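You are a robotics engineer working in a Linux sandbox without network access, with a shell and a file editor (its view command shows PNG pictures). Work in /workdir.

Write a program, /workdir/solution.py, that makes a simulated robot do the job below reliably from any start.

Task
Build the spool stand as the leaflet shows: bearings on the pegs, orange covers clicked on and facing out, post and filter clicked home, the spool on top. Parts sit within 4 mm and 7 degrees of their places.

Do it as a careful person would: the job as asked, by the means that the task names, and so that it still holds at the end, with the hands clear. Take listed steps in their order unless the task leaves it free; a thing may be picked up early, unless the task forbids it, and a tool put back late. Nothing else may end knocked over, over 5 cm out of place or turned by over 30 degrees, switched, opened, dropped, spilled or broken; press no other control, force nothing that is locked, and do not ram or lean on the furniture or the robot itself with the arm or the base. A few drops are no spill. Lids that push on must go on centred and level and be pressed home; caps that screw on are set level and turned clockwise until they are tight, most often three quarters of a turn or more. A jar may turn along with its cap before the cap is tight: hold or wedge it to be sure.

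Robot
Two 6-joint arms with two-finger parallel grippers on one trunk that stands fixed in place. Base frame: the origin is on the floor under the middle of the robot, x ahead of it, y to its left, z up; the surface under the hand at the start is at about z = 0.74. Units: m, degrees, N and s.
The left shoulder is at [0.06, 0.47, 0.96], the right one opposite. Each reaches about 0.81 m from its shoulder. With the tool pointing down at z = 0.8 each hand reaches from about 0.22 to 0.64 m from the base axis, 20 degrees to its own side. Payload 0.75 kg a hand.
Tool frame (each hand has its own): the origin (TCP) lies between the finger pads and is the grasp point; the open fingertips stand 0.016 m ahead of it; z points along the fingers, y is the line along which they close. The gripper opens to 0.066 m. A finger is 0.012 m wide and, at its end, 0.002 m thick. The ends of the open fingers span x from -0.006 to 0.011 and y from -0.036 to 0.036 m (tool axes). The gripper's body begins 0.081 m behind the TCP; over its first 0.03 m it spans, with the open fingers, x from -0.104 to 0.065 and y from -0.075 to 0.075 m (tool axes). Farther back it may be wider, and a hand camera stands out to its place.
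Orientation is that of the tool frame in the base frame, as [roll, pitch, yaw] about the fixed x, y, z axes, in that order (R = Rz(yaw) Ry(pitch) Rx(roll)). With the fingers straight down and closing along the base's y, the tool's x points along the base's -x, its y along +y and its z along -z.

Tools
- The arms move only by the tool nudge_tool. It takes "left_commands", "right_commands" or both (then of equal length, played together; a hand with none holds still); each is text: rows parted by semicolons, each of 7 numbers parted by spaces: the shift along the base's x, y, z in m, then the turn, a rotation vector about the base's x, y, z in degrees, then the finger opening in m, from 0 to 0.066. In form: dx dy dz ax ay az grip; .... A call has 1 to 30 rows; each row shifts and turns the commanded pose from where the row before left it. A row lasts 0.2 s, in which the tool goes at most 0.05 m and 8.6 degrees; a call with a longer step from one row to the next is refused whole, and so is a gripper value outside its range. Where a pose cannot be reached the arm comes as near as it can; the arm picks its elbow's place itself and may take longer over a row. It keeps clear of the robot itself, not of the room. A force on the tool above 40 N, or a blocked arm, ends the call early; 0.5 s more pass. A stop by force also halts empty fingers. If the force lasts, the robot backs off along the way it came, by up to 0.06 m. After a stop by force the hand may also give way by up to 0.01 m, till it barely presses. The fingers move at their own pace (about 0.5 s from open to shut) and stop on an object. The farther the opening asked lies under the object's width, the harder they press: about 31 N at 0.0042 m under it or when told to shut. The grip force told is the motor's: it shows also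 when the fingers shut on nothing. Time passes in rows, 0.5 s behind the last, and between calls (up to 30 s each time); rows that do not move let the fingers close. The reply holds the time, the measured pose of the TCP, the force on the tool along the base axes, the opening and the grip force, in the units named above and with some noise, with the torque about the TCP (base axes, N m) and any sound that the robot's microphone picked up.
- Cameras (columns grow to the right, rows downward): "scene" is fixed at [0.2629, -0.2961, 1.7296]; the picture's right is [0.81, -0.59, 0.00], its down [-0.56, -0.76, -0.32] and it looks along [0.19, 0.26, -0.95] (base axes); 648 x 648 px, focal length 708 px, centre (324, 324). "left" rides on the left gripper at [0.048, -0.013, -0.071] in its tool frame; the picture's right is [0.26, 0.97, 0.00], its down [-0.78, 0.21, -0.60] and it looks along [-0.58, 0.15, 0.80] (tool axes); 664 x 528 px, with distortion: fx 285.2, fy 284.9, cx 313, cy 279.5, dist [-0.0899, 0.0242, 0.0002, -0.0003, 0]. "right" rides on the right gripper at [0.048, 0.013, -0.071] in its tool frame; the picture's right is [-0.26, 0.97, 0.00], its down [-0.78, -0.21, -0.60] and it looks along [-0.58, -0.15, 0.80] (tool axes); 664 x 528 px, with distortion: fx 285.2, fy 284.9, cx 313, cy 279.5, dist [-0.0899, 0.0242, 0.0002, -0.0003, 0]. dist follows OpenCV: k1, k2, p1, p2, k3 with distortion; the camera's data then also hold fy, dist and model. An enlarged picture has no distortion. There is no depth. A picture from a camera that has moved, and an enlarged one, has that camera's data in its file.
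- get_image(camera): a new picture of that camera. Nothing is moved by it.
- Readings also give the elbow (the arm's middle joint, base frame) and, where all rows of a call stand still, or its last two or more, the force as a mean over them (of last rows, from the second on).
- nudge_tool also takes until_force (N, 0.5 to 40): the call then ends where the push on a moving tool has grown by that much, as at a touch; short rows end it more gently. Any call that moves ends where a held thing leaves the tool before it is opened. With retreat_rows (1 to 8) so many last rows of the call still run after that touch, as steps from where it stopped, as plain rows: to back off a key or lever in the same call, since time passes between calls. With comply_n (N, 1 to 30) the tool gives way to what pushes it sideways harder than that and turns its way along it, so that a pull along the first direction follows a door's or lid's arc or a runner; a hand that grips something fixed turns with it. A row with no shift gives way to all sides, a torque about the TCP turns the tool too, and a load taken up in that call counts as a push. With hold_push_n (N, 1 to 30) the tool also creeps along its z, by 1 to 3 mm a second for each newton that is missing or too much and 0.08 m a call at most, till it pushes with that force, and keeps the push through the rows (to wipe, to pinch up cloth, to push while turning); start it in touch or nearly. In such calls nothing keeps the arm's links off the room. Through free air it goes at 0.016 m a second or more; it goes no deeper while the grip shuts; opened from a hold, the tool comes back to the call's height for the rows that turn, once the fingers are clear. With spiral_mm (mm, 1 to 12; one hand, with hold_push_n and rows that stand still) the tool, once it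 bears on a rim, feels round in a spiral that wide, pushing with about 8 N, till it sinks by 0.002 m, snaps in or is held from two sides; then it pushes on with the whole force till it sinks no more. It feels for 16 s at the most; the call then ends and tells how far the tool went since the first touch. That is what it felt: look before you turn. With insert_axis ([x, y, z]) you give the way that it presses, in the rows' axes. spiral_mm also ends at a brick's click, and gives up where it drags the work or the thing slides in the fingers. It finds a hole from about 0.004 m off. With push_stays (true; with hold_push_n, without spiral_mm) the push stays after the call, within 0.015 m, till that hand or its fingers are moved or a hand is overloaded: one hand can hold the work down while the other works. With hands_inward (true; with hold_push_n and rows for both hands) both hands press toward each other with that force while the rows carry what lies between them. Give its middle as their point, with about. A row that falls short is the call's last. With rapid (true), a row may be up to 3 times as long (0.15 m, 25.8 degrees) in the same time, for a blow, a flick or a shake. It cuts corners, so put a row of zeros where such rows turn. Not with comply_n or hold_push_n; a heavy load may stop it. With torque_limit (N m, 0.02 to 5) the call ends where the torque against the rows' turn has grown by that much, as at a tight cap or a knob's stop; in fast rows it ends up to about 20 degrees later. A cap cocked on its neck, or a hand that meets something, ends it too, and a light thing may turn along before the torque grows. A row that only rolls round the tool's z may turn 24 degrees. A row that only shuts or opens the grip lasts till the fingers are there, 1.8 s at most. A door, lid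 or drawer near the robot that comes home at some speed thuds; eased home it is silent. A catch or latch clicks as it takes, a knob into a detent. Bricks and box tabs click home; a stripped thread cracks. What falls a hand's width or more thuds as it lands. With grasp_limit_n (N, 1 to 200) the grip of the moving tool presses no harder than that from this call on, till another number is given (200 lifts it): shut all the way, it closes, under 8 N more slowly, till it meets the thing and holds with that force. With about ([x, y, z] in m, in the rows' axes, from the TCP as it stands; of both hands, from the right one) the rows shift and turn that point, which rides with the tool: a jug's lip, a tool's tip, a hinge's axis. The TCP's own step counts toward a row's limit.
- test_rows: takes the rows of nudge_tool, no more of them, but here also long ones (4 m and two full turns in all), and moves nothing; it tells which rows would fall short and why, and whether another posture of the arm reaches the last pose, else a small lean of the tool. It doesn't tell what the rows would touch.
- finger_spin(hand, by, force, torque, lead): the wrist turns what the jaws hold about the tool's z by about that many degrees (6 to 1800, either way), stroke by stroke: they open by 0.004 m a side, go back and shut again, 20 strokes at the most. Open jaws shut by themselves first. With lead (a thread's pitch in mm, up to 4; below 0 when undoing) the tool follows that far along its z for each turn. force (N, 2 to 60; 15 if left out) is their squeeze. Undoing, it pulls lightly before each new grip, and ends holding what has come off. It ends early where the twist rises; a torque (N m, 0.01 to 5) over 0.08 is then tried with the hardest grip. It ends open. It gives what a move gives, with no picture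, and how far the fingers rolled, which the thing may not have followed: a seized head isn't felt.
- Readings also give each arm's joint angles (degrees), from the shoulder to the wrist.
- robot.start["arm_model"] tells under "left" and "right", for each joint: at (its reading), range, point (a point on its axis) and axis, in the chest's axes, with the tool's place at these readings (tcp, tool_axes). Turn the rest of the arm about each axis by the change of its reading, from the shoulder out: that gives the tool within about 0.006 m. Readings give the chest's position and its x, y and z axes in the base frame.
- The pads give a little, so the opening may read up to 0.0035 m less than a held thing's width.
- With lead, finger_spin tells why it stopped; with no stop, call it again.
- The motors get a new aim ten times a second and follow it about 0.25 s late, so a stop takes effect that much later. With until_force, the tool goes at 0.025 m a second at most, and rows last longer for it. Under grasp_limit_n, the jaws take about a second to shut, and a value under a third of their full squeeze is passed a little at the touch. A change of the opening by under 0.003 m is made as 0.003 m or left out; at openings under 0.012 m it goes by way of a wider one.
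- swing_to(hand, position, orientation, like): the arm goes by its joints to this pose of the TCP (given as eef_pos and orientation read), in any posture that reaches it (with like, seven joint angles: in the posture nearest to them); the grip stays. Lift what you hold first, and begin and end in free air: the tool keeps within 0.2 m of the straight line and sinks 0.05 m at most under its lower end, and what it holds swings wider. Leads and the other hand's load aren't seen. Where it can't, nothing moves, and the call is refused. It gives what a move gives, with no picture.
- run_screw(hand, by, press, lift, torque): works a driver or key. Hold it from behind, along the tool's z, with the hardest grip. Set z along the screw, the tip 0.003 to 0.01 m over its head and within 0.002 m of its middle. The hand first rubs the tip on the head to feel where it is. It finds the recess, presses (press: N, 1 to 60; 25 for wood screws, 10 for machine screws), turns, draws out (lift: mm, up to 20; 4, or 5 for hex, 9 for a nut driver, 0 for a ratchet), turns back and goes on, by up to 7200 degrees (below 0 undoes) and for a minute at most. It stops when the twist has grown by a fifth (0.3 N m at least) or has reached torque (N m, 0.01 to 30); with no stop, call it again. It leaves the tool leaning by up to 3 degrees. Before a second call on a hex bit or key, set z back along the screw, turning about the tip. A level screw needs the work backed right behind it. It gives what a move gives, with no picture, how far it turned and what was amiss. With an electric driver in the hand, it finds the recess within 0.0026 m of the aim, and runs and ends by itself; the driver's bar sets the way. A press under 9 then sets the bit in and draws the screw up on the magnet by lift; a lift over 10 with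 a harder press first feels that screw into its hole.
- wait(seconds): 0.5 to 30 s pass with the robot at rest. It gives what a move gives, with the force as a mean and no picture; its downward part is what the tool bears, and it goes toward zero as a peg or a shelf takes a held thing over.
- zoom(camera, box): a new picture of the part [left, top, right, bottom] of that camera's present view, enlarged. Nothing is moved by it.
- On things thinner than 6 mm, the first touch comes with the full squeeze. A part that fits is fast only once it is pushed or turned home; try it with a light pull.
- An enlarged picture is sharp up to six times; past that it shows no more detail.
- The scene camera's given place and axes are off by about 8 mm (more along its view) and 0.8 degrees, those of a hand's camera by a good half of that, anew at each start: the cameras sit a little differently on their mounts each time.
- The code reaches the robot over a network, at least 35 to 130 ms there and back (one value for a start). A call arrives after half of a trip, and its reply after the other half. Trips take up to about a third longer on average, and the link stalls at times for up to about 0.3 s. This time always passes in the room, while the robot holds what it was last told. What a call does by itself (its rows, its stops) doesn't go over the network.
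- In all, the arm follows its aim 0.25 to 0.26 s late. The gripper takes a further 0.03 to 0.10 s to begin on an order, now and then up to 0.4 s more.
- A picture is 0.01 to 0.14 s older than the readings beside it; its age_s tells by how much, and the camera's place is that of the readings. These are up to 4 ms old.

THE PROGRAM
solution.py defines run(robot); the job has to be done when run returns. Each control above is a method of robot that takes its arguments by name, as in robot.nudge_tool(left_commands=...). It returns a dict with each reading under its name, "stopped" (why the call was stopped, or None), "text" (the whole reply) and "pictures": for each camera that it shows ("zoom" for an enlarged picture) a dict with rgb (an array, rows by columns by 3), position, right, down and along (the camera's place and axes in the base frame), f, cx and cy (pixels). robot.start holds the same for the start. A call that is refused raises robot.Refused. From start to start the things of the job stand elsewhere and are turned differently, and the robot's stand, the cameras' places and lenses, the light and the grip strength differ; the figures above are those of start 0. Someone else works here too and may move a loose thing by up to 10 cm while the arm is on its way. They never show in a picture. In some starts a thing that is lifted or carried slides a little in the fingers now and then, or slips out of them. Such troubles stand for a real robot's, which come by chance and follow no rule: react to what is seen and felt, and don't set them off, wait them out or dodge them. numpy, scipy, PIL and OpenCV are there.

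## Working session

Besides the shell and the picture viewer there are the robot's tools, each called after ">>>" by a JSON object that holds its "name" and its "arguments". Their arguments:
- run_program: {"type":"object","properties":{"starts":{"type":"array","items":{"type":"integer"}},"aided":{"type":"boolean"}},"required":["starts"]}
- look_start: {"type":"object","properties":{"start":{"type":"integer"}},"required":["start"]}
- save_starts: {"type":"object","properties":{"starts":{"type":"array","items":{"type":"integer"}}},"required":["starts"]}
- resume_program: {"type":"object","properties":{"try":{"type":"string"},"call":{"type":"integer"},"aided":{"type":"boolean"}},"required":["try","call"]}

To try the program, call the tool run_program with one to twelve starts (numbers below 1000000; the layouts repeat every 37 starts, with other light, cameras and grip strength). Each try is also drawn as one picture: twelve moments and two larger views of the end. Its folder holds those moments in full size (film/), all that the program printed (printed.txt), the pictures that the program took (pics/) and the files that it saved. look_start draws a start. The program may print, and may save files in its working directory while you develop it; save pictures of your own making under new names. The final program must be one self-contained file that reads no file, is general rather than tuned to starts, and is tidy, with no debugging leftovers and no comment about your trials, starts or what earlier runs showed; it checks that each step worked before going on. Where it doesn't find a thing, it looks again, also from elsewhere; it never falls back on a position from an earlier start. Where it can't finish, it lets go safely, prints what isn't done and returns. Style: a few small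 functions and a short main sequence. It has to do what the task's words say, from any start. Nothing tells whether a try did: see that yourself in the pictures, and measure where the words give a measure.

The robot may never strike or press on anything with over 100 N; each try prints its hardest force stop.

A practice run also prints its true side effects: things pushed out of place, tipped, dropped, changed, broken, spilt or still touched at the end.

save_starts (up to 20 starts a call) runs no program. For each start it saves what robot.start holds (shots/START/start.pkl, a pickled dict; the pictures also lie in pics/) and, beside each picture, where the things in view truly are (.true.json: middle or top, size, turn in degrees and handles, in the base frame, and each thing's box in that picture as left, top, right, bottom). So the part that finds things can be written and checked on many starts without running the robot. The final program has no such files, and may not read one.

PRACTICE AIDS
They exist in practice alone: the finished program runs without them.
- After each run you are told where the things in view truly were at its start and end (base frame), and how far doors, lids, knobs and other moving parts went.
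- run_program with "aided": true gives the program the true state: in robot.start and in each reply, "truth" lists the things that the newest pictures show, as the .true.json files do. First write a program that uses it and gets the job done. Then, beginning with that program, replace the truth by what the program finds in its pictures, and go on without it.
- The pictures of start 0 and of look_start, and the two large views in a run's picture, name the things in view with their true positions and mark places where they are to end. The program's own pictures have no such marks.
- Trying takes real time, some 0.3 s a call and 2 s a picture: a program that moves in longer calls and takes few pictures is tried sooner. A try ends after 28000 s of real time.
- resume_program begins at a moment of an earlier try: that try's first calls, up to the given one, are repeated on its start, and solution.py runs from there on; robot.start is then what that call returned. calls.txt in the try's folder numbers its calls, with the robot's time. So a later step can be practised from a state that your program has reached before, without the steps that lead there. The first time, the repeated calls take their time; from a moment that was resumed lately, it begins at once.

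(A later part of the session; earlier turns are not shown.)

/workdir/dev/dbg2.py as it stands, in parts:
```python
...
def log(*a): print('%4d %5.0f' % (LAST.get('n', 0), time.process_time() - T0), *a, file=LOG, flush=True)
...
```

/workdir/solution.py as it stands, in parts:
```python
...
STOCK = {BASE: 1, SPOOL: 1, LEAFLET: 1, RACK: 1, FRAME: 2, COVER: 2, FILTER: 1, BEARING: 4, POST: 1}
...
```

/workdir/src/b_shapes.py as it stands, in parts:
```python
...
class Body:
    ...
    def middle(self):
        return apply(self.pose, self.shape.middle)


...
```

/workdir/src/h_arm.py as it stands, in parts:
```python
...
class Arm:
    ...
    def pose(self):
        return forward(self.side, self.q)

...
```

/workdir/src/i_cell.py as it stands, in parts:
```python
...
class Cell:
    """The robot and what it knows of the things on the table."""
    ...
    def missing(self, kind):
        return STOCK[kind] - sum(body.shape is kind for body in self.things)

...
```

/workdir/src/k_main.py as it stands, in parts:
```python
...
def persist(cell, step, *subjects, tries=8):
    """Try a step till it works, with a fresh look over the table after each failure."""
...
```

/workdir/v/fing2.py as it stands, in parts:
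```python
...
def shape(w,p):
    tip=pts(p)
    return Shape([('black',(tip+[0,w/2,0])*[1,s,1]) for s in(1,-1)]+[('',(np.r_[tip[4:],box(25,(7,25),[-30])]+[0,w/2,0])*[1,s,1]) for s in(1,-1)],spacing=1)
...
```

```bash
cd /workdir && cat src/h_arm.py src/i_cell.py
```

```text
# -------------------------------------------------------------------- arms

# How far each joint's aim has to lead it before it moves, and how far a move of it then scatters.
PLAY = np.array([0.15, 0.8, 0.4, 0.16, 0.18, 0.12])
SCATTER = np.array([0.1, 0.13, 0.2, 0.13, 0.2, 0.2])
# Degrees that each joint gives per N m.
SOFTNESS = np.array([1.3, 0.22, 0.25, 0.6, 0.45, 1.0])
DETOURS = [(0, 0), (0, 40), (0, 90), (0, 160), (120, 40), (0, 240)]


class Arm:
    """One arm with its gripper and camera. Poses and joint angles are the true ones, as far as known."""

    def __init__(self, cell, name, side):
        self.cell, self.name, self.side = cell, name, side
        self.offsets = self.usual_offsets = np.zeros(6)
        self.held = self.grasp = self.table_colour = None
        self.opening, self.doubt = 66, 1.0
        self.read(cell.robot.start)
        self.aim = self.reading - sag(side, self.q)
        self.lens = {key: value for key, value in cell.robot.start['pictures'][name].items() if key != 'rgb'}
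        self.mount = inv(self.pose) @ facing(self.lens['along'], self.lens['down'], 1000 * self.lens['position'])

    def read(self, reply):
        axes = Rotation.from_euler('xyz', reply[self.name + '_orientation'], degrees=True).as_matrix()
        self.reading = backward(self.side, pose(1000 * np.array(reply[self.name + '_eef_pos']), axes))
        self.width, self.force = 1000 * reply[self.name + '_width'], np.array(reply[self.name + '_ft_force'])
        if self.held:
            self.held.pose = self.pose @ inv(self.grasp.tool)

    @property
    def q(self):
        return self.reading + self.offsets

    @property
    def pose(self):
        return forward(self.side, self.q)

    @property
    def other(self):
        return next(arm for arm in self.cell.arms if arm is not self)

    def correct(self, seen):
        """Take over the tool's pose as it was seen; that holds till the arm travels on."""
        self.offsets, self.doubt = backward(self.side, seen) - self.reading, 0.25
        if self.held:
            self.grasp = self.grasp.slipped(inv(self.held.pose) @ self.pose)

    def bodies(self, q=None):
        """Hand, forearm and what is held, now or at other joint angles."""
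        chain = links(self.side, self.q if q is None else q)
        load = [Body(self.held.shape, chain[-1] @ inv(self.grasp.tool))] if self.held else []
        return [*hand(chain[-1], self.width), Body(WRIST, chain[3]), *load]

    def send(self, aims, rest=1):
        """Lead the motors' aim through these joint angles; gives the last reply."""
        rows = []
        for aim in aims:
            for q in np.linspace(self.aim, aim, int(abs(aim - self.aim).max() / 4) + 2)[1:]:
                step = gap(forward(self.side, self.aim), forward(self.side, q))
                parts = int(max(norm(step[:3]) / 45, norm(step[3:]) / 8)) + 1
                rows += [step / parts] * parts
                self.aim = q
        rows = [' '.join(f'{v:.6f}' for v in (*row[:3] / 1000, *row[3:], self.opening / 1000)) for row in rows + [np.zeros(6)] * rest]
        for k in range(0, len(rows), 30):
            reply = self.cell.robot.nudge_tool(**{self.name + '_commands': ';'.join(rows[k:k + 30])})
            for arm in self.cell.arms:
                arm.read(reply)
            self.cell.snaps += any(sound in reply['text'] for sound in ('snap', 'click'))
            if reply['stopped']:
                self.aim = self.reading - sag(self.side, self.q)
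                raise Trouble(f'the {self.name} arm was stopped: {reply["stopped"]}')
        if self.held and abs(self.width + 1 - self.grasp.width) > 4:
            raise Trouble(f'the {self.held.shape.name} has slipped in the {self.name} hand')
        return reply

    def follow(self, stops, learn=1.0):
        """Go through these joint angles, leading each joint by its play, and learn from the miss."""
        aims, q = [], self.q
        for stop in stops:
            lead = PLAY * np.sign(np.round(stop - q, 2))
            aims += [q + lead, stop + lead]
            q = stop
        reply = self.send([aim - self.offsets - sag(self.side, aim) for aim in aims])
        self.aim = self.aim + learn * (lead != 0) * np.clip(self.q - q, -3, 3)
        return reply

    def slide(self, goal, learn=0.6):
        """Take the tool to a pose on a straight line."""
        start, step = self.pose, gap(self.pose, goal)
        n = int(max(norm(step[:3]) / 30, norm(step[3:]) / 10)) + 1
        return self.follow([backward(self.side, moved(start, step * (k + 1) / n)) for k in range(n)], learn)

    def settle(self, goal, tolerance, tries=8, spot=SAME, weights=np.diag([1, 1, 1, 0.6, 0.6, 0.6]), learn=0.4):
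        """Bring a spot that rides with the tool close to a pose, each time with as few joints as will do."""
        for _ in range(tries):
            miss = weights @ gap(self.pose @ spot, goal)
            if norm(miss) < tolerance:
                return True
            J = weights @ np.array([gap(self.pose @ spot, forward(self.side, self.q + 0.01 * e) @ spot) for e in np.eye(6)]).T / 0.01
            options = []
            for used in itertools.product((0, 1), repeat=6):
                step = np.linalg.solve((J * used).T @ (J * used) + 0.05 * np.eye(6), (J * used).T @ miss)
                options.append((norm(miss - J @ step) ** 2 + norm(J * used * SCATTER) ** 2, step))
            self.follow([self.q + min(options[1:], key=lambda o: o[0])[1]], learn)
        return norm(weights @ gap(self.pose @ spot, goal)) < tolerance

    def bear_down(self, goal, spot, force):
        """Keep the tool at a pose and lead each joint so that a spot that rides with it presses straight down."""
        q = backward(self.side, goal)
        heights = np.array([(forward(self.side, q + step) @ spot)[2, 3] for step in np.eye(7, 6)])
        torques = force * np.degrees(heights[6] - heights[:6]) / 1000
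        self.send([q - self.offsets - sag(self.side, q) + SOFTNESS * torques + PLAY * np.clip(torques, -1, 1)])

    def travel(self, goal):
        """Take the tool to a pose through free air, over what is in the way."""
        obstacles = self.cell.obstacles(self.held) + self.other.bodies()
        ends = self.q, backward(self.side, goal)
        at_ends = min(free - 0.3 * abs(free) - 1 for q in ends for free in [room(self.bodies(q), obstacles, 40)])
        for margin, detours in itertools.product((25, 12), sorted(itertools.product(DETOURS, repeat=2), key=np.sum)):
            between = [np.clip(backward(self.side, pose([0, -self.side * aside, up]) @ T), *LIMITS.T)
                       for (aside, up), T in zip(detours, (self.pose, goal)) if up]
            stops = [ends[0], *between, ends[1]]
            path = np.vstack([np.linspace(a, b, int(norm((b - a) * [1, 1, 1, 0.4, 0.4, 0.25]) / 1.5) + 2) for a, b in zip(stops, stops[1:])])
            if all(room(self.bodies(q), obstacles, 30) >= min(margin, at_ends) for q in np.r_[path[3::7], path]):
                self.offsets, self.doubt = self.usual_offsets, 1.0
                return self.follow(stops[1:])
        raise Trouble(f'the {self.name} arm has no free way')

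    def grip(self, opening):
        self.opening = opening
        return self.send([], rest=3)

    def picture(self, points=None):
        """An undistorted picture, enlarged on some points."""
        frame = [0, 0, 664, 528]
        if points is not None:
            local = apply(inv(self.pose @ self.mount), points)
            rays = np.clip(local[:, :2] / np.maximum(local[:, 2:], 10), -1.3, 1.3)
            r2 = (rays ** 2).sum(1, keepdims=True)
            pixels = self.lens['f'] * rays * (1 + self.lens['dist'][0] * r2 + self.lens['dist'][1] * r2 ** 2)
            middle = np.clip((pixels.min(0) + pixels.max(0)) / 2 + [self.lens['cx'], self.lens['cy']], 40, [624, 488])
            half = np.maximum(np.ptp(pixels, axis=0) / 2 + 4, 55)
            frame = np.clip(np.r_[middle - half, middle + half], 0, frame[2:] * 2).astype(int).tolist()
        return self.cell.robot.zoom(camera=self.name, box=frame)['pictures']['zoom']

    def learn_camera(self, pictures):
        """Learn the camera's tint from the table, and its true place from the open fingers."""
        self.table_colour = np.median(np.vstack([picture['rgb'][20:200].reshape(-1, 3) for picture in pictures[:2]]), 0)
        views = [View(picture, self.table_colour, self.mount, inv(self.mount), fingers(66)) for picture in pictures]
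        own = Body(fingers(round(self.width)), SAME)
        own.pose = pose(align(views[0], [own], 14)[1])
        fit(views, [own], [Group([own], SAME, [6, 6, 6, 0.4, 0.4, 0.4])], 6)
        self.mount = inv(own.pose) @ self.mount

    def view(self, picture, reading):
        at = forward(self.side, reading + self.offsets) @ self.mount
        view = View(picture, self.table_colour, at, self.mount, fingers(round(self.width)))
        view.arm, view.reading = self, reading
        return view

    def look(self, points=None):
        return self.view(self.picture(points), self.reading)


# -------------------------------------------------------------------- cell

STOCK = {BASE: 1, SPOOL: 1, LEAFLET: 1, RACK: 1, FRAME: 2, COVER: 2, FILTER: 1, BEARING: 4, POST: 1}
CARRIERS = {SPOOL: CHOCK, HELD_POST: HOLDER}
POSTS = [(330, 130, 1020), (280, 170, 980, -10), (420, 110, 980, 30), (400, 320, 1060, 30), (310, 380, 1000)]
FAR_POSTS = [(380, 0, 1000, 10), (520, 220, 1000, 20), (450, 520, 1020, 20), (270, 520, 1000, -5)]
# How a part may have slid or turned between the pads, as steps along and about the tool's axes, the likelier ones first.
SLIPS = [sign * size * np.eye(6)[axis] for axis, size in [
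    (4, 8), (4, 16), (2, 4), (0, 5), (5, 9), (3, 9), (4, 27), (4, 40), (4, 55), (4, 70)] for sign in (1, -1)]


def looking_down(side, x, y, z, pitch=3):
    return pose([x, -side * y, z]) @ turn(-pitch * Y) @ facing(-Z, Y)


def around(body, margin):
    return apply(body.pose, box(*zip(body.shape.low - margin, body.shape.high + margin)))


def fit_load(arm, views, others):
    """Find how the held part sits in the fingers, even if it has slipped; gives the group in which it may move on."""
    part, pads = arm.held, arm.pose @ PADS
    last = gap(SAME, inv(PADS) @ inv(arm.grasp.tool) @ arm.grasp.squared() @ PADS)
    part.pose = arm.pose @ inv(arm.grasp.squared())
    group = Group([part], pads, [2, 0.3, 2, 0.7, 6, 0.7])
    best_fit(views, part, group, [last, *SLIPS], others)
    return group


class Cell:
    """The robot and what it knows of the things on the table."""

    def __init__(self, robot):
        self.robot = robot
        self.arms = [Arm(self, 'left', -1), Arm(self, 'right', 1)]
        self.things, self.fixed, self.snaps = [], [STAND], 0
        self.base = Seat(BASE, None, SAME)
        self.seats = leaflet_steps(self.base)

    def arm(self, side):
        return self.arms[side > 0]

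    def obstacles(self, *apart_from):
        return [body for body in self.things + self.fixed if body not in apart_from]

    def stand(self):
        """The base and all that is on it."""
        return [seat.part for seat in [self.base, *self.seats] if seat.part]

    def park(self, arm):
        spot = looking_down(arm.side, 290, 400, 1040)
        if norm(gap(arm.pose, spot)) > 15:
            arm.opening = arm.opening if arm.held else 66
            arm.travel(spot)

    def look_round(self, arm, posts):
        """Views of the table from one hand; the first ones also show its camera's tint and true place."""
        shots = []
        for post in posts:
            arm.travel(looking_down(arm.side, *post))
            shots.append((arm.picture(), arm.reading))
        if arm.table_colour is None:
            arm.learn_camera([picture for picture, _ in shots])
        self.park(arm)
        return [arm.view(picture, reading) for picture, reading in shots]

    def survey(self, farther=False):
        """Look over the whole table and bring the list of things up to date."""
        for arm in self.arms:
            self.park(arm)
        views = [view for arm in self.arms for view in self.look_round(arm, POSTS + FAR_POSTS * farther)]
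        calibrate(self.arms, views, 0.1 if self.things else 1)
        if self.base.part:
            self.follow_stand(views)
        if any(arm.held for arm in self.arms):
            return
        for body in self.loose(*STOCK):
            if body.shape is not LEAFLET and confirm(views, body, self.obstacles(body)) < body.shape.sure:
                self.things.remove(body)
        for usual, kind in itertools.product((True, False), STOCK):
            if self.missing(kind) and (usual or kind.pinches):
                self.search(views, kind, usual)
        self.base.part = self.base.part or next(iter(self.loose(BASE)), None)
        if self.fixed == [STAND] and self.loose(COVER) and self.loose(FRAME):
            leftmost = max(body.middle[1] for body in self.things if body.shape is not LEAFLET)
            self.fixed.append(Body(NEIGHBOUR, pose((leftmost + 110) * Y)))

    def follow_stand(self, views):
        """Find the base again, and see whether the last part put on it is still there."""
        base, *parts = self.stand()
        before = base.pose
        if confirm(views, base, self.obstacles(base)) < BASE.sure:
            base.pose = next((body.pose for share, body in find(views, BASE, BASE.rests, self.fixed) if share > BASE.sure), before)
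        shift_all(parts, base.pose @ inv(before))

    def missing(self, kind):
        return STOCK[kind] - sum(body.shape is kind for body in self.things)

    def look_closer(self, views, body):
        """An enlarged view of a thing from the post that showed it best."""
        best = max((Edges(view, body, self.obstacles()) for view in views), key=lambda e: e.scale * (e.count / (e.whole + 1)) ** 2).view
        self.park(best.arm.other)
        best.arm.travel(best.pose @ inv(best.mount))
        return best.arm.look(around(body, 20))

    def search(self, views, kind, usual):
        """Note the missing things of a kind that lie in the usual way, or else in any way; small ones get a closer look."""
        sought = HELD_POST if usual and kind is POST else kind

        def known():
            return [body for body in self.obstacles() if body.shape is not CARRIERS.get(sought)]
        for share, body in find(views, sought, sought.rests[:1 if usual else None], known())[:self.missing(kind) + 2]:
            if self.missing(kind) and sought.radius < 70:
                share, body = recognise(self.look_closer(views, body), views, body, known())
                share -= 0.2
            if self.missing(kind) and share > sought.sure:
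                self.note(body, usual)

    def note(self, body, usual):
        if usual and body.shape in CARRIERS:
            carrier = CARRIERS[body.shape]
            at = body.pose if carrier is HOLDER else facing(Z, body.pose[:3, 2], [*body.pose[:2, 3], TABLE])
            self.things = [thing for thing in self.things if thing.shape is not carrier] + [Body(carrier, at)]
        self.things.append(Body(POST, body.pose @ pose(5.5 * Z)) if body.shape is HELD_POST else body)

    def loose(self, *kinds):
        taken = self.stand() + [arm.held for arm in self.arms]
        return [body for body in self.things if body.shape in kinds and body not in taken]

    def observe(self, eyes, groups, points, reach):
        """Look at some points with one or both hands, and correct the groups, the hands and what they hold."""
        views = [arm.look(points) for arm in eyes]
        tips = [Body(view.fingers, arm.pose) for arm, view in zip(eyes, views)]
        loads = [arm.held for arm in eyes if arm.held]
        bodies = [*dict.fromkeys(body for group in groups for body in group.members), *loads]
        palms = {arm: Body(PALM, arm.pose) for arm in self.arms}
        others = [*self.obstacles(*bodies), *tips, *palms.values()]
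        for arm, view in zip(eyes, views):
            if arm.held:
                groups = [*groups, fit_load(arm, [view, *(other for other in views if other is not view and reach < 5)], others)]
        for arm, view, tip in zip(eyes, views, tips):
            own = [body for body in (view, tip, palms[arm], arm.held) if body]
            groups = [*groups, Group(own, arm.pose, arm.doubt * np.array([5, 5, 5, 2, 2, 2]))]
            for width in (reach, 8) if reach > 16 else [reach]:
                groups[-1].shift(-align(view, [body for body in bodies if body not in own], width, bodies + others)[1])
        edges = fit(views, bodies + tips * (reach < 5), groups, min(reach, 5), others)
        for arm, tip in zip(eyes, tips):
            arm.correct(tip.pose)
        return edges
```

```bash
cd /workdir && cat src/j_skills.py src/k_main.py
```

```text
# ------------------------------------------------------------------ skills

def check_hold(arm):
    """Look how the part really sits in the fingers."""
    if support(arm.cell.observe([arm], [], around(arm.held, 8), 2), arm.held) < 0.35:
        raise Trouble(f'the {arm.held.shape.name} sits askew in the {arm.name} hand')


def withdraw(arm, opening):
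    """Open the fingers and take them straight back."""
    arm.held = None
    arm.grip(min(66, opening))
    arm.slide(backed(arm.pose, 45))


def sight_part(arm, part, reach):
    """Look at a part that is in the other hand or lies loose; gives the share of it that this hand's view bears out."""
    cell = arm.cell
    if part is arm.other.held:
        edges = cell.observe([arm, arm.other], [], around(part, reach + 15), reach)
    else:
        both = [part] + [holder for holder in cell.loose(HOLDER) if norm(holder.pose[:3, 3] - part.pose[:3, 3]) < 15]
        points = np.vstack([around(body, reach + 3) for body in both])
        edges = cell.observe([arm], [Group(both, pose(part.middle), [6, 6, 0.5, 0.5, 0.5, 6])], points, reach)
    return support([e for e in edges if e.view.arm is arm], part)


def approach(arm, part, grasp):
    """Bring the open fingers to a part by sight."""
    arm.opening = grasp.opening
    arm.travel(backed(grasp.on(part), 50))
    for distance, reach, tries in ((22, 18, 2), (0, 5, 3), (0, 2, 6)):
        if sight_part(arm, part, reach) < 0.35:
            if part is not arm.other.held:
                arm.cell.things.remove(part)
            raise Trouble(f'the {part.shape.name} is not where it was')
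        goal = backed(grasp.on(part), distance)
        if norm(gap(arm.pose, goal)[:3]) > 4:
            arm.slide(goal)
        if norm(gap(arm.pose, goal)[:3]) > 9:
            raise Trouble(f'the {arm.name} hand is held up on its way to the {part.shape.name}')
        arm.settle(goal, 1.2, tries)


def take(arm, part, grasp):
    approach(arm, part, grasp)
    arm.grip(0)
    if grasp.twist and arm.width > grasp.width + 2:
        arm.held, arm.grasp = part, Grasp(inv(part.pose) @ arm.pose, arm.width + 1)
    if abs(arm.width + 1 - grasp.width) > 3:
        raise Trouble(f'the grip on the {part.shape.name} missed')
    arm.held, arm.grasp = part, Grasp(grasp.tool, grasp.width)


def pick(arm, part, grasp):
    arm.cell.park(arm.other)
    take(arm, part, grasp)
    arm.slide(pose(20 * Z) @ arm.pose)
    arm.slide(pose(35 * Z) @ arm.pose)
    check_hold(arm)


def hand_over(giver, grasp):
    cell, taker, part = giver.cell, giver.other, giver.held
    cell.park(taker)
    giver.travel(meeting(part.shape, giver.side, giver.grasp, grasp, cell.obstacles(part))[1] @ giver.grasp.tool)
    take(taker, part, grasp)
    withdraw(giver, giver.grasp.opening)
    cell.park(giver)
    check_hold(taker)


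def set_down(arm):
    """Put the held part on a free spot of the table, as nearly at rest as the grasp allows."""
    part, own, options = arm.held, inv(arm.grasp.tool), []
    for pitch, yaw in itertools.product(range(-60, 61, 15), range(-90, 91, 45)):
        T = turn(yaw * Z) @ turn(pitch * Y) @ facing(-Z, Y)
        foot, lowest = bottom([Body(part.shape, T @ own)]), bottom([Body(part.shape, T @ own), *hand(T, 66)])
        tilt = min(angle((T @ own @ twin)[2, :3], rest[2, :3]) + 5 * k
                   for k, rest in enumerate(part.shape.rests) for twin in part.shape.twins)
        for x, y in itertools.product(range(300, 520, 30), range(-420, 300, 30)):
            spot = pose([x, y, TABLE + 2 - lowest]) @ T
            options.append((posture(arm.side, spot) + (tilt + foot - lowest) / 10 + np.hypot(x - 380, y) / 200, spot))
    spot = choose(cheapest(options, lambda T: crowding(clearance(
        [Body(part.shape, T @ own), *hand(T, 66)], arm.cell.obstacles(part), 80) / 10), 1), f'set the {part.shape.name} down')
    arm.cell.park(arm.other)
    arm.travel(pose(45 * Z) @ spot)
    arm.slide(spot)
    withdraw(arm, arm.grasp.opening)


def drag(cell, part):
    """Drag a part that can't be gripped where it lies to a freer place that is easier to reach."""
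    side, T, way = choose(drags(part, cell.obstacles(part)), f'pick up a {part.shape.name}')
    arm, touch = cell.arm(side), Grasp(inv(part.pose) @ T, 0)
    touch.opening = 0
    cell.park(arm.other)
    approach(arm, part, touch)
    start = arm.pose
    for step in (-12 * Z, way - 12 * Z, way + 40 * Z):
        arm.slide(pose(step) @ start, 0)
    raise Trouble(f'the {part.shape.name} had to be dragged within reach first')


def pick_one(cell, seat, choices):
    """Pick up the easiest part for a seat, but first one that has fallen onto the base."""
    holds = {part: {side: picks(side, part, choices, cell.obstacles(part)) for side in (1, -1)} for part in cell.loose(seat.kind)}
    if not holds:
        raise Trouble(f'a {seat.kind.name} is not in sight')
    ease = {part: min(own[0][0] if own else 99 for own in holds[part].values()) for part in holds}
    part = min(holds, key=lambda part: ease[part] + 2 * clearance([part], [cell.base.part], 9))
    if ease[part] > (9 + 10 * seat.drags if bottom([part]) < TABLE + 3 else 50):
        seat.drags += 1
        drag(cell, part)
    plain = sorted(((own[0][0], (side, own[0][1])) for side, own in holds[part].items() if own), key=lambda o: o[0])
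    side, grasp, *_ = route(holds[part], choices, seat, cell.obstacles(part))[1] or choose(plain, f'pick up a {seat.kind.name}')
    seat.tried.append(grasp)
    pick(cell.arm(side), part, grasp)


def fetch(cell, seat):
    """Get a part into a hand, in a grasp that suits its seat; gives that hand."""
    choices = seat.choices()
    if not any(arm.held for arm in cell.arms):
        pick_one(cell, seat, choices)
    for _ in range(5):
        arm = next(arm for arm in cell.arms if arm.held)
        way = route({arm.side: [(0, arm.grasp)]}, choices, seat, cell.obstacles(arm.held))[1]
        if way is None:
            break
        if way[2] is None:
            return arm
        seat.tried.append(way[2])
        hand_over(arm, way[2])
    set_down(next(arm for arm in cell.arms if arm.held))
    raise Trouble(f'the {seat.kind.name} has to be taken in another way')


def watch(arm, seat):
    """Take the free hand's camera to where it sees a seat well, and from another side than the working hand's."""
    cell, worker = arm.cell, arm.other
    ready = Body(seat.kind, seat.goal(seat.depth + 2))
    tool = ready.pose @ worker.grasp.tool
    working = [body for T in (tool, backed(tool, 60), seat.goal() @ worker.grasp.tool) for body in hand(T, worker.width)]
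    middle, others = seat.goal(seat.depth / 2)[:3, 3], cell.obstacles(worker.held, seat.on.part)
    own_ray = unit(middle - (tool @ worker.mount)[:3, 3])
    options = []
    for heading, slope, distance in itertools.product(range(0, 360, 15), (15, 27, 40), (210, 280, 360, 450)):
        ray = (turn(heading * Z) @ turn(slope * Y))[:3, 0]
        T = facing(ray, -Z, middle - distance * ray) @ turn(15 * arm.side * Z) @ inv(arm.mount)
        options.append((strain(arm.side, T) + 3 * (ray @ own_ray) ** 2 + distance / 200, T))

    def extra_cost(T):
        return 8 * hidden(ready, (T @ arm.mount)[:3, 3], others + working[:2]) + crowding(room(hand(T, 66), others + working, 50) - 35)
    arm.opening = 66
    arm.travel(choose(cheapest(options, extra_cost, 1), f'watch the {seat.kind.name}'))


def loose_stand(cell, spread=4):
    """The ways in which the stand and the parts on it may have moved."""
    groups = [Group(cell.stand(), cell.base.part.pose, [spread, spread, 0, 0, 0, spread / 2])]
    for seat in cell.seats:
        if seat.part and (seat.kind is FRAME or not seat.done):
            groups.append(Group([seat.part, *(s.part for s in cell.seats if s.on is seat and s.part)], seat.part.pose, seat.play))
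            if seat.done:
                groups[-1].total = off = gap(SAME, inv(seat.goal()) @ seat.part.pose)
                groups[-1].move(np.clip(off / seat.play, -2.5, 2.5) * seat.play - off)
    return groups


def sight_stand(arm, spread, points, reach):
    """Look with one hand at where the stand is."""
    cell = arm.cell
    if support(cell.observe([arm], loose_stand(cell, spread), points, reach), cell.base.part) < 0.3:
        raise Trouble('the base is not where it was')


def offer(arm, seat):
    """Bring the held part close in front of its seat, with the other hand watching."""
    cell, part = arm.cell, arm.held
    twins = [(0, arm.grasp.twin(twin)) for twin in part.shape.twins]
    arm.grasp = choose(placings(arm.side, twins, seat, cell.obstacles(part), 1), f'offer the {part.shape.name}')
    part.pose = arm.pose @ inv(arm.grasp.tool)
    cell.park(arm.other)
    arm.travel(pose(45 * Z) @ seat.goal(seat.depth + 8) @ arm.grasp.tool)
    sight_stand(arm, 8, None, 20)
    watch(arm.other, seat)
    arm.slide(seat.goal(seat.depth + 6) @ arm.grasp.tool)
    sight_stand(arm.other, 0.5, around(cell.base.part, 30), 36)


def gauge(arm, seat, part, reach):
    """Look with both hands at how a part stands to its seat; gives how far it is out and aside."""
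    points = np.r_[around(part, reach + 4), around(Body(seat.kind, seat.goal()), reach + 12)]
    if support(arm.cell.observe([arm, arm.other], loose_stand(arm.cell), points, reach), part) < 0.3:
        raise Trouble(f'the {seat.kind.name} is not where it should be')
    return seat.miss(part)


def aim_at(arm, seat, out, tolerance, tries):
    lever = max(0.4, np.radians(seat.kind.radius))
    way = seat.on.part.pose[:3, 2]
    weights = np.diag([1, 1, 1, lever, lever, lever])
    weights[:3, :3] -= 0.5 * np.outer(way, way)
    lifted = max(0, seat.on.miss(seat.on.part)[0] - 0.7) if seat.on.kind is FRAME else 0
    arm.settle(pose(-lifted * Z) @ seat.goal(out), tolerance, tries, inv(arm.grasp.tool), weights, 0.4 if max(out, seat.miss(arm.held)[0]) > seat.depth + 0.4 else 0.1)


def start_in(arm, seat):
    """Line the held part up with its seat and feed it in by small steps, till the cameras show that it stays in."""
    inside, depths = 0, []
    for step in range(30):
        out, aside = gauge(arm, seat, arm.held, 3 if step else 4)
        inside, depths = inside + 1 if out < seat.bite and aside < 1.6 else 0, [*depths, out]
        if inside > 1 and out < depths[-2] + 0.15:
            return
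        if out > seat.depth + 4.5 or aside > 3:
            arm.slide(seat.goal(seat.depth + 3) @ arm.grasp.tool)
            aim_at(arm, seat, seat.depth + 3, 1, 4)
        elif aside > (1.0 if out > seat.depth + 2 else 1.6):
            aim_at(arm, seat, seat.depth + 0.5, 0.7, 6)
        elif not inside and step > 1 and np.ptp(depths[-3:]) < 0.5:
            aim_at(arm, seat, out + 1.5, 0.6, 5)
        else:
            aim_at(arm, seat, max(-2, out - max(2.5, seat.depth - out)), 0.8, 2)
    raise Trouble(f'the {seat.kind.name} does not go in')


def press(arm, seat):
    """Push the held part straight down, harder and harder, till it snaps in."""
    for _ in range(3):
        arm.slide(seat.goal(2) @ arm.grasp.tool, 0)
        gauge(arm, seat, arm.held, 3)
        for force in range(4, 40, 4):
            arm.bear_down(seat.goal() @ arm.grasp.tool, inv(arm.grasp.tool), force)
            if arm.cell.snaps:
                return arm.slide(arm.pose, 0)
            if norm(arm.force) > 33:
                break
    raise Trouble(f'the {seat.kind.name} does not snap in')


def place(arm, seat):
    """Put the held part into its seat and let go of it, still pushing lightly so that it doesn't come loose."""
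    part = arm.held
    offer(arm, seat)
    arm.cell.snaps = 0
    try:
        start_in(arm, seat)
        if seat.kind in (POST, FILTER):
            press(arm, seat)
    except Trouble:
        arm.slide(seat.goal(seat.depth + 8) @ arm.grasp.tool)
        raise
    seat.part = part
    withdraw(arm, arm.grasp.width + (13 if seat.kind is COVER else 8))


def check_seated(arm, seat):
    """Make sure that a part that was let go is in its seat; if not, it counts as loose again."""
    try:
        out, aside = gauge(arm, seat, seat.part, 4)
        if out > seat.stop + 3 or aside > 3:
            raise Trouble(f'the {seat.kind.name} has not stayed in its seat')
    except Trouble:
        seat.part = None
        raise


def pinches(cell, seat, x, places):
    """Pinch a frame together with the part on its peg at x, at each (aside, deep) in turn; gives the widths.

    The stand is too light to push against, so the force has to stay between the fingers.
    """
    frame, part = seat.on.part, seat.part
    options = [(posture(arm.side, frame.pose @ tips @ inv(PADS)), (arm, tips))
               for arm in cell.arms for swing in range(-60, 61, 15) for sign in (1, -1)
               for tips in [pose(x * X) @ turn(swing * Z) @ facing(-Y, sign * Z)]]
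    arm, tips = choose(cheapest(options, lambda o: access(
        o[0].side, frame.pose @ o[1] @ inv(PADS), 40, cell.obstacles(*cell.stand())), 1), f'pinch the {seat.kind.name}')
    cell.park(arm.other)
    thick = apply(inv(frame.pose) @ part.pose, part.shape.corners)[:, 2].max()
    arm.opening = thick + 12

    def tool(aside, deep):
        return frame.pose @ pose((thick / 2 - 1) * Z) @ tips @ pose([aside - 3.6, 0, deep - 16])
    arm.travel(tool(0, -42))
    sight_stand(arm, 4, around(frame, 30), 12)
    arm.slide(tool(0, -18))
    for aside, deep in places:
        sight_stand(arm, 4, around(frame, 15), 4)
        arm.slide(tool(aside, -7))
        arm.slide(tool(aside, deep))
        arm.settle(tool(aside, deep), 1, 3)
        arm.grip(0)
        thick = arm.width + 1
        arm.grip(thick + 13)
        arm.slide(backed(arm.pose, 7 + deep))
        yield arm, thick


def squeeze_bearing(cell, seat):
    """Pinch a bearing flush with its peg's tip, then walk it home with pinches left and right of the peg."""
    for arm, thick in pinches(cell, seat, seat.at[0, 3], [(0, 4)] + [(10.5, 0), (-10.5, 0)] * 5):
        seat.part.pose = seat.goal(max(0, thick - 14.2))
        if thick < 14.8:
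            break
    arm.slide(backed(arm.pose, 40))
    if thick < 11:
        seat.part = None
    if not 11 < thick < 16:
        raise Trouble('the bearing is not home on its peg')


def squeeze_cover(cell, seat):
    """Pinch a cover midway between its pegs till it snaps on."""
    cell.snaps = 0
    for arm, thick in pinches(cell, seat, 0, [(0, 4), (0, 2), (0, 7), (12, 4), (-12, 4)]):
        if thick < 24.6 or cell.snaps:
            break
    arm.slide(backed(arm.pose, 40))
    if thick < 22:
        seat.part = None
    if not 22 < thick < 25.1:
        raise Trouble('the cover has not snapped on')


# -------------------------------------------------------------------- main

def mount(cell, seat):
    """Do what is left to do for one seat."""
    if not seat.part:
        arm = fetch(cell, seat)
        place(arm, seat)
        check_seated(arm, seat)
    if seat.kind is BEARING:
        squeeze_bearing(cell, seat)
    if seat.kind is COVER:
        squeeze_cover(cell, seat)
    if seat.kind is not FRAME:
        seat.part.pose = seat.goal()
    seat.done = True


def free_hands(cell, keep):
    """Take the hands clear after a trouble; a part stays in a hand only if it is to be kept and sits well."""
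    for arm in sorted(cell.arms, key=lambda arm: bool(arm.held)):
        with contextlib.suppress(Trouble):
            arm.grip(arm.opening)
        if not arm.held or arm.width < 3 or arm.other.held:
            withdraw(arm, arm.width + 12 if arm.opening == 0 else arm.opening)
            continue
        arm.grasp.width = arm.width + 1
        arm.slide(pose(40 * Z) @ arm.pose)
        with contextlib.suppress(Trouble):
            if keep:
                check_hold(arm)
                continue
        set_down(arm)


def persist(cell, step, *subjects, tries=8):
    """Try a step till it works, with a fresh look over the table after each failure."""
    for attempt in range(tries):
        try:
            if attempt:
                free_hands(cell, keep=attempt % 3)
                cell.survey(farther=any(map(cell.missing, STOCK)))
            step(cell, *subjects)
            return True
        except (Trouble, cell.robot.Refused) as trouble:
            print(f'Trying again: {trouble}.')
    return False


def take_stock(cell):
    if not cell.things:
        cell.survey()
    for kind in filter(cell.missing, STOCK):
        raise Trouble(f'a {kind.name} is not in sight')


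def run(robot):
    cell = Cell(robot)
    persist(cell, take_stock, tries=3)
    if cell.base.part:
        all(persist(cell, mount, seat) for seat in cell.seats if not seat.done)
    with contextlib.suppress(Trouble, robot.Refused):
        if any(arm.held for arm in cell.arms):
            free_hands(cell, keep=False)
    for arm in cell.arms:
        with contextlib.suppress(Trouble, robot.Refused):
            cell.park(arm)
    left = [seat.kind.name for seat in cell.seats if not seat.done]
    print(f'Not done: {", ".join(left)}.' if left else 'The spool stand is built.')
```

```bash
cd /workdir && cat mk.sh dev/dbg2.py dev/e0.py dev/m1.py dev/e20.py; cat ov.sh lg.sh; cat ed.py
```

```text
#!/bin/bash
# mk.sh experiment.py [state.pkl]
cd /workdir; cat src/*.py dev/dbg2.py dev/$1 > solution.py
if [ -n "$2" ]; then python3 - "$2" >> solution.py <<'EOP'
import sys,base64
print('\nSTATE=%r\nSTATE_N=%s'%(base64.b64encode(open(sys.argv[1],'rb').read()).decode(),sys.argv[1][:-4].split('_')[-1]))
EOP
else echo -e "\nSTATE=None" >> solution.py; fi
python3 -c "import ast;ast.parse(open('solution.py').read())"

# ---- development harness
import pickle, io, time, base64, traceback, sys
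cv2.setNumThreads(1); np.set_printoptions(suppress=True, precision=1, linewidth=220)
LOG = open('log.txt', 'w'); T0 = time.process_time(); NPIC = [0]; G = globals(); LAST = {}
def log(*a): print('%4d %5.0f' % (LAST.get('n', 0), time.process_time() - T0), *a, file=LOG, flush=True)
class Proxy:
    def __init__(s, r): s.r = r; s.start = r.start; s.Refused = r.Refused
    def __getattr__(s, k):
        def f(**kw):
            rep = getattr(s.r, k)(**kw); LAST['n'] = LAST.get('n', 0) + 1
            if k == 'zoom': LAST['zoom'] = LAST.get('zoom', 0) + 1
            if 'truth' in rep and k in ('zoom', 'get_image'): LAST['truth'] = rep['truth']
            if k not in ('zoom', 'get_image'):
                for l in rep['text'].split('\n'):
                    if 'joints allow' not in l and not l.startswith(('t:', 'stops so', 'left_', 'right_', 'chest', 'left joints', 'right joints', 'left joint', 'right joint')) and l.strip(): log('   >', l[:200])
            return rep
        return f
def overlay(view, edges):
    im = np.ascontiguousarray((np.clip(view.rgb * .62, 0, 1) ** .7 * 255).astype(np.uint8))
    for e in edges:
        if e.view is not view or not e.count: continue
        world, off, w, _ = e.match(0.3)
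        for u, k in zip(view.project(world)[0], w):
            cv2.circle(im, tuple(int(round(a * 16)) for a in np.clip(u, -999, 9999)), 14, (255, 0, 255) if k > .4 else (0, 0, 255), -1, cv2.LINE_AA, 4)
    return im
def show(edges, groups, what):
    NPIC[0] += 1; name = 'f%03d' % NPIC[0]; views = list(dict.fromkeys(e.view for e in edges))[:2]
    if views:
        ims = [overlay(v, edges) for v in views]; h = max(i.shape[0] for i in ims)
        cv2.imwrite(name + '.jpg', np.hstack([np.pad(i, ((0, h - len(i)), (0, 0), (0, 0))) for i in ims])[..., ::-1], [1, 88])
    log('  fit', name, what, ' '.join('%s %.2f' % (getattr(b.shape, 'name', 'fing')[:3], support(edges, b)) for b in dict.fromkeys(e.body for e in edges)),
        *['%s%s' % ('+'.join(getattr(m, 'arm', None) and m.arm.name[0].upper() or getattr(m.shape, 'name', 'f')[:3] for m in g.members[:1]), str(g.total).replace('  ', ' ')) for g in groups if abs(g.total).max() > .8])
_fit = fit
def fit(views, bodies, groups, reach, others=()):
    edges = _fit(views, bodies, groups, reach, others); caller = sys._getframe(1).f_code.co_name
    if caller in ('observe', 'learn_camera'): show(edges, groups, '')
    return edges
_observe = Cell.observe
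def observe(cell, *a):
    if not LAST.get('replay'): dump((cell, a), 'obs_%03d_%d_%d.pkl' % (NPIC[0] + 1, LAST.get('zoom', 0), LAST['n']))
    r = _observe(cell, *a)
    if 'truth' in LAST: pickle.dump((LAST['truth'], [(e.side, e.reading, e.offsets, e.usual_offsets) for e in a[0]], cell.base.part.pose), open('true_%03d.pkl' % NPIC[0], 'wb'))
    return r
Cell.observe = observe
MOVES = open('moves.txt', 'w'); _send = Arm.send
def send(s, aims, *a, **k):
    before = s.reading; r = _send(s, aims, *a, **k)
    print(s.side, int(bool(s.held) and s.held.shape is SPOOL), *np.r_[before, s.aim, s.reading, s.force].round(3), file=MOVES, flush=True); return r
Arm.send = send
def wrap(owner, name, after=None):
    f = getattr(owner, name) if owner else G[name]
    def g(*a, **k):
        r = f(*a, **k)
        after(r, *a)
        return r
    setattr(owner, name, g) if owner else G.__setitem__(name, g)
wrap(Arm, 'travel', lambda r, s, goal: log(' travel', s.name, goal[:3, 3], 'miss', gap(goal, s.pose), 'q', s.q.round()))
wrap(Arm, 'slide', lambda r, s, goal, *a: log(' slide', s.name, goal[:3, 3], 'miss', gap(goal, s.pose), 'F', s.force))
wrap(Arm, 'settle', lambda r, s, goal, tol, tries=8, spot=SAME, *a: log(' settle', s.name, r, 'miss', gap(goal, s.pose @ spot), 'F', s.force))
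wrap(Arm, 'grip', lambda r, s, o: log(' grip', s.name, o, '%.1f' % s.width, 'F', s.force))
def gdesc(g): return 'None' if g is None else 'at %s z %s y %s w %.0f tw %s' % (g.tool[:3, 3], g.tool[:3, 2], g.tool[:3, 1], g.width, g.twist)
wrap(None, 'route', lambda r, h, c, seat, *a: log("route", seat.kind.name, '%.1f' % r[0], *([r[1][0], gdesc(r[1][1]), '=>', gdesc(r[1][2])] if r[1] else [])))
wrap(None, 'check_hold', lambda r, arm: log('  hold', arm.name, gdesc(arm.grasp)))
wrap(None, 'calibrate', lambda r, arms, v, d: log('offsets', *[a.offsets for a in arms]))
wrap(None, 'gauge', lambda r, arm, seat, part, reach: log('MISS', gap(seat.at, inv(seat.on.part.pose) @ part.pose), 'tilt %.0f %.0f' % (angle(part.pose[:3, 2], Z), angle(seat.on.part.pose[:3, 2], Z))))
def idx(seat): return CELL[0].seats.index(seat)
CELL = []
wrap(None, 'fetch', lambda r, cell, seat: save(cell, 'held%d' % idx(seat)))
wrap(None, 'start_in', lambda r, arm, seat: save(arm.cell, 'in%d' % idx(seat)))
wrap(None, 'mount', lambda r, cell, seat: (log('DONE', idx(seat), seat.kind.name), save(cell, 'done%d' % idx(seat))))
def after_survey(r, cell, *a):
    log('SURVEY', *['%s%s' % (b.shape.name[:4], b.middle.round()) for b in cell.things if b not in cell.stand()[1:]]); save(cell, 'survey')
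wrap(Cell, 'survey', after_survey)
wrap(None, 'find', lambda r, views, kind, rests, known: log('  find', kind.name, len(rests), *['%.2f%s' % (s, b.middle.round()) for s, b in r[:6]]))
wrap(None, 'set_down', lambda r, arm: log('SET DOWN', arm.name))
_calibrate = calibrate
def calibrate(arms, views, doubt):
    if not LAST.get('replay'): dump((arms[0].cell, [(v.arm.side, v.reading) for v in views]), 'sur_%d_%d.pkl' % (LAST['zoom'] - len(views), LAST['n']))
    return _calibrate(arms, views, doubt)
MAXT = [99]
def _init(s, m):
    Exception.__init__(s, m); log('TROUBLE', m, '<', sys._getframe(1).f_code.co_name, '<', sys._getframe(2).f_code.co_name); tru(); MAXT[0] -= 1
    if MAXT[0] == 0: save(CELL[0], 'stop'); snap(CELL[0], None); raise RuntimeError('dev stop')
Trouble.__init__ = _init
_Cell = Cell.__init__
def _cell(s, robot):
    if STATE: s.__dict__.update(load(robot).__dict__); [setattr(a, 'cell', s) for a in s.arms]
    else: _Cell(s, robot)
    CELL.append(s)
Cell.__init__ = _cell
experiment = run
def tru(names=None):
    for t in LAST.get('truth', []):
        if names is None or any(n in t['name'] for n in names): log('   T', t['name'], np.array(t['centre']) * 1e3, t.get('yaw'), t.get('tilt'), t.get('foot_top_z'))
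class Pk(pickle.Pickler):
    def persistent_id(s, o):
        if isinstance(o, Proxy): return 'ROBOT'
        if isinstance(o, (Shape, type)) or o is STAND: return next((k for k, v in G.items() if v is o), None)
def dump(what, name):
    b = io.BytesIO(); Pk(b).dump(what); open(name, 'wb').write(b.getvalue())
def save(cell, tag): dump(cell, 'state_%s_%d.pkl' % (tag, LAST['n']))
def undump(robot, data):
    class Up(pickle.Unpickler):
        def persistent_load(s, k): return robot if k == 'ROBOT' else G[k]
    return Up(io.BytesIO(data)).load()
def load(robot):
    cell = undump(robot, base64.b64decode(STATE)); LAST['n'] = STATE_N
    if isinstance(cell, tuple): cell = cell[0]
    cell.__dict__.setdefault('snaps', 0)
    for a in cell.arms:
        if not hasattr(a, 'doubt'): a.doubt, a.usual_offsets, a.aim = 1., a.offsets, a.aim - a.sag - sag(a.side, a.q)
    for a, b in zip(cell.seats, leaflet_steps(cell.base)): a.__dict__.update({k: v for k, v in b.__dict__.items() if k not in ('on', 'part', 'done') and not (k in ('tried', 'drags') and k in a.__dict__)}, done=a.__dict__.get('done', bool(a.part)))
    return cell
def run(robot):
    robot = Proxy(robot)
    try: experiment(robot)
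    except Exception as e: log('dev stop' if 'dev stop' in str(e) else traceback.format_exc()); print(repr(e))
def snap(cell, points, names=None):
    ims = [overlay(a.look(points), []) for a in cell.arms]; tru(names); h = max(i.shape[0] for i in ims)
    NPIC[0] += 1; log('  snap f%03d' % NPIC[0])
    cv2.imwrite('f%03d.jpg' % NPIC[0], np.hstack([np.pad(i, ((0, h - len(i)), (0, 0), (0, 0))) for i in ims])[..., ::-1], [1, 88])
wrap(Arm, 'bear_down', lambda r, s, goal, spot, force: log(' bear', force, 'miss', gap(goal, s.pose), 'F', s.force))

wrap(None, 'recognise', lambda r, close, views, body, known: (log('  recognise', body.shape.name, body.middle.round(), '-> %.2f' % r[0], r[1].middle.round(), 'up', r[1].pose[2, :3], 'x', r[1].pose[:2, 0]), Edges(close, r[1], known).count and show([Edges(close, r[1], known).scan(1)], [], 'close')))
_drag = drag
def drag(cell, part): log('DRAG', part.middle); _drag(cell, part)
MAXT[0] = 1
def experiment(robot):
    cell = Cell(robot); seat = cell.seats[3]; arm = next(a for a in cell.arms if a.held); part = arm.held
    pts = around(part, 25)
    for up, push in STEPS:
        out = seat.miss(part)[0]; before = arm.pose
        goal = pose(up * Z) @ seat.goal(out - push)
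        way = seat.on.part.pose[:3, 2]; weights = np.diag([1, 1, 1, .4, .4, .4]); weights[:3, :3] -= 0.5 * np.outer(way, way)
        arm.settle(goal, 0.6, 2, inv(arm.grasp.tool), weights, 0.1); log('moved', gap(before, arm.pose))
        gauge(arm, seat, part, 3)
    arm.held = None; before = arm.pose
    arm.grip(30); log('moved', gap(before, arm.pose)); snap(cell, pts)
    arm.slide(backed(arm.pose, 45)); seat.part = part
    gauge(arm, seat, part, 4)
STEPS = [(0, 2.5)]
#!/bin/bash
for d in /workdir/runs/$1_*; do echo "== ${d##*/} $(tail -n1 $d/printed.txt | cut -c1-80)"; grep -h "DONE\|TROUBLE\|dev stop\|Error\|SET DOWN\|thud" $d/log.txt | sed 's/  */ /g' | cut -c1-${W:-130} | awk '/DONE/{printf "%s:%s ",$4,$1;d=1;next}{if(d)print ""; d=0; print}'; echo; done
#!/bin/bash
# lg.sh RUN[_startS] [from] [to] [all]: condensed log
f=$(ls -d /workdir/runs/$1*|head -1)/log.txt
if [ -n "$4" ]; then pat="joints allow\|stops so\|   T "; else pat="joints allow\|stops so\|settle\|  fit\|slide\|travel\|  hold\|   T \|  find"; fi
grep -v "$pat" $f | awk -v a=${2:-0} -v b=${3:-99999} '($1+0>=a && $1+0<=b) || $1+0==0' | sed 's/  */ /g' | cut -c1-${W:-170}
def sub(f, a, b):
    import glob
    f = glob.glob('/workdir/src/%s_*.py' % f)[0]; s = open(f).read(); assert s.count(a) == 1, (f, a, s.count(a)); open(f, 'w').write(s.replace(a, b))
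```

```bash
cd /workdir && cat > dev/e30.py <<'EOF'
def experiment(robot):
    cell = Cell(robot)
    for t in robot.start.get('truth', []): log('   T0', t['name'], np.array(t['centre']) * 1e3, t.get('yaw'), t.get('tilt'))
    persist(cell, take_stock, tries=3)
    for b in cell.things: log('THING', b.shape.name, b.middle.round(), 'x', b.pose[:3, 0], 'z', b.pose[:3, 2])
    print('missing', [k.name for k in STOCK if cell.missing(k)])
EOF
./mk.sh e30.py; tail -30 runs/040_start12/log.txt | cut -c1-200
```

```text
 957   518    T roller frame [ 484. -243.  779.] 48.0 90 [0.755, 0.803]
 957   518    T ball bearing [538.  52. 755.] -99.0 0 [0.752, 0.759]
 957   518    T ball bearing [530.   1. 755.] -99.0 0 [0.752, 0.759]
 957   518    T small spool [ 439. -404.  817.] 10.0 90 [0.747, 0.887]
 957   518    T frame cover [ 442. -207.  790.] 48.0 91 [0.775, 0.804]
 957   518    T frame cover [243.  88. 744.] 96.0 0 [0.74, 0.749]
 957   518    T guide post [ 273. -368.  780.] -95.0 0 [0.745, 0.814]
 957   518    T dust filter [ 306. -508.  751.] 134.0 90 [0.74, 0.762]
 957   518    T spool chock [ 439. -404.  750.] -80.0 0 [0.74, 0.76]
 957   518    T post holder [ 273. -368.  749.] -95.0 0 [0.74, 0.759]
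 957   518    T bearing rack [543.  78. 748.] -99.0 0 [0.74, 0.757]
 957   518    T leaflet [ 778. -210.  873.] -102.0 0 [0.74, 1.005]
 959   518    T stand base [ 484. -213.  756.] 138.0 0 [0.74, 0.773]
 959   518    T roller frame [ 454. -217.  779.] -132.0 90 [0.755, 0.803]
 959   518    T ball bearing [ 480. -186.  789.] -128.0 90 [0.777, 0.802]
 959   518    T ball bearing [ 426. -246.  789.] -134.0 91 [0.774, 0.804]
 959   518    T roller frame [ 484. -243.  779.] 48.0 90 [0.755, 0.803]
 959   518    T ball bearing [538.  52. 755.] -99.0 0 [0.752, 0.759]
 959   518    T ball bearing [530.   1. 755.] -99.0 0 [0.752, 0.759]
 959   518    T small spool [ 439. -404.  817.] 10.0 90 [0.747, 0.887]
 959   518    T frame cover [ 442. -206.  790.] 48.0 90 [0.775, 0.804]
 959   518    T frame cover [243.  88. 744.] 96.0 0 [0.74, 0.749]
 959   518    T guide post [ 273. -368.  780.] -95.0 0 [0.745, 0.814]
 959   518    T dust filter [ 306. -508.  751.] 134.0 90 [0.74, 0.762]
 959   518    T spool chock [ 439. -404.  750.] -80.0 0 [0.74, 0.76]
 959   518    T post holder [ 273. -368.  749.] -95.0 0 [0.74, 0.759]
 959   518    T bearing rack [543.  78. 748.] -99.0 0 [0.74, 0.757]
 959   518    T leaflet [ 778. -210.  873.] -102.0 0 [0.74, 1.005]
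 959   518   snap f165
 959   518 dev stop
```

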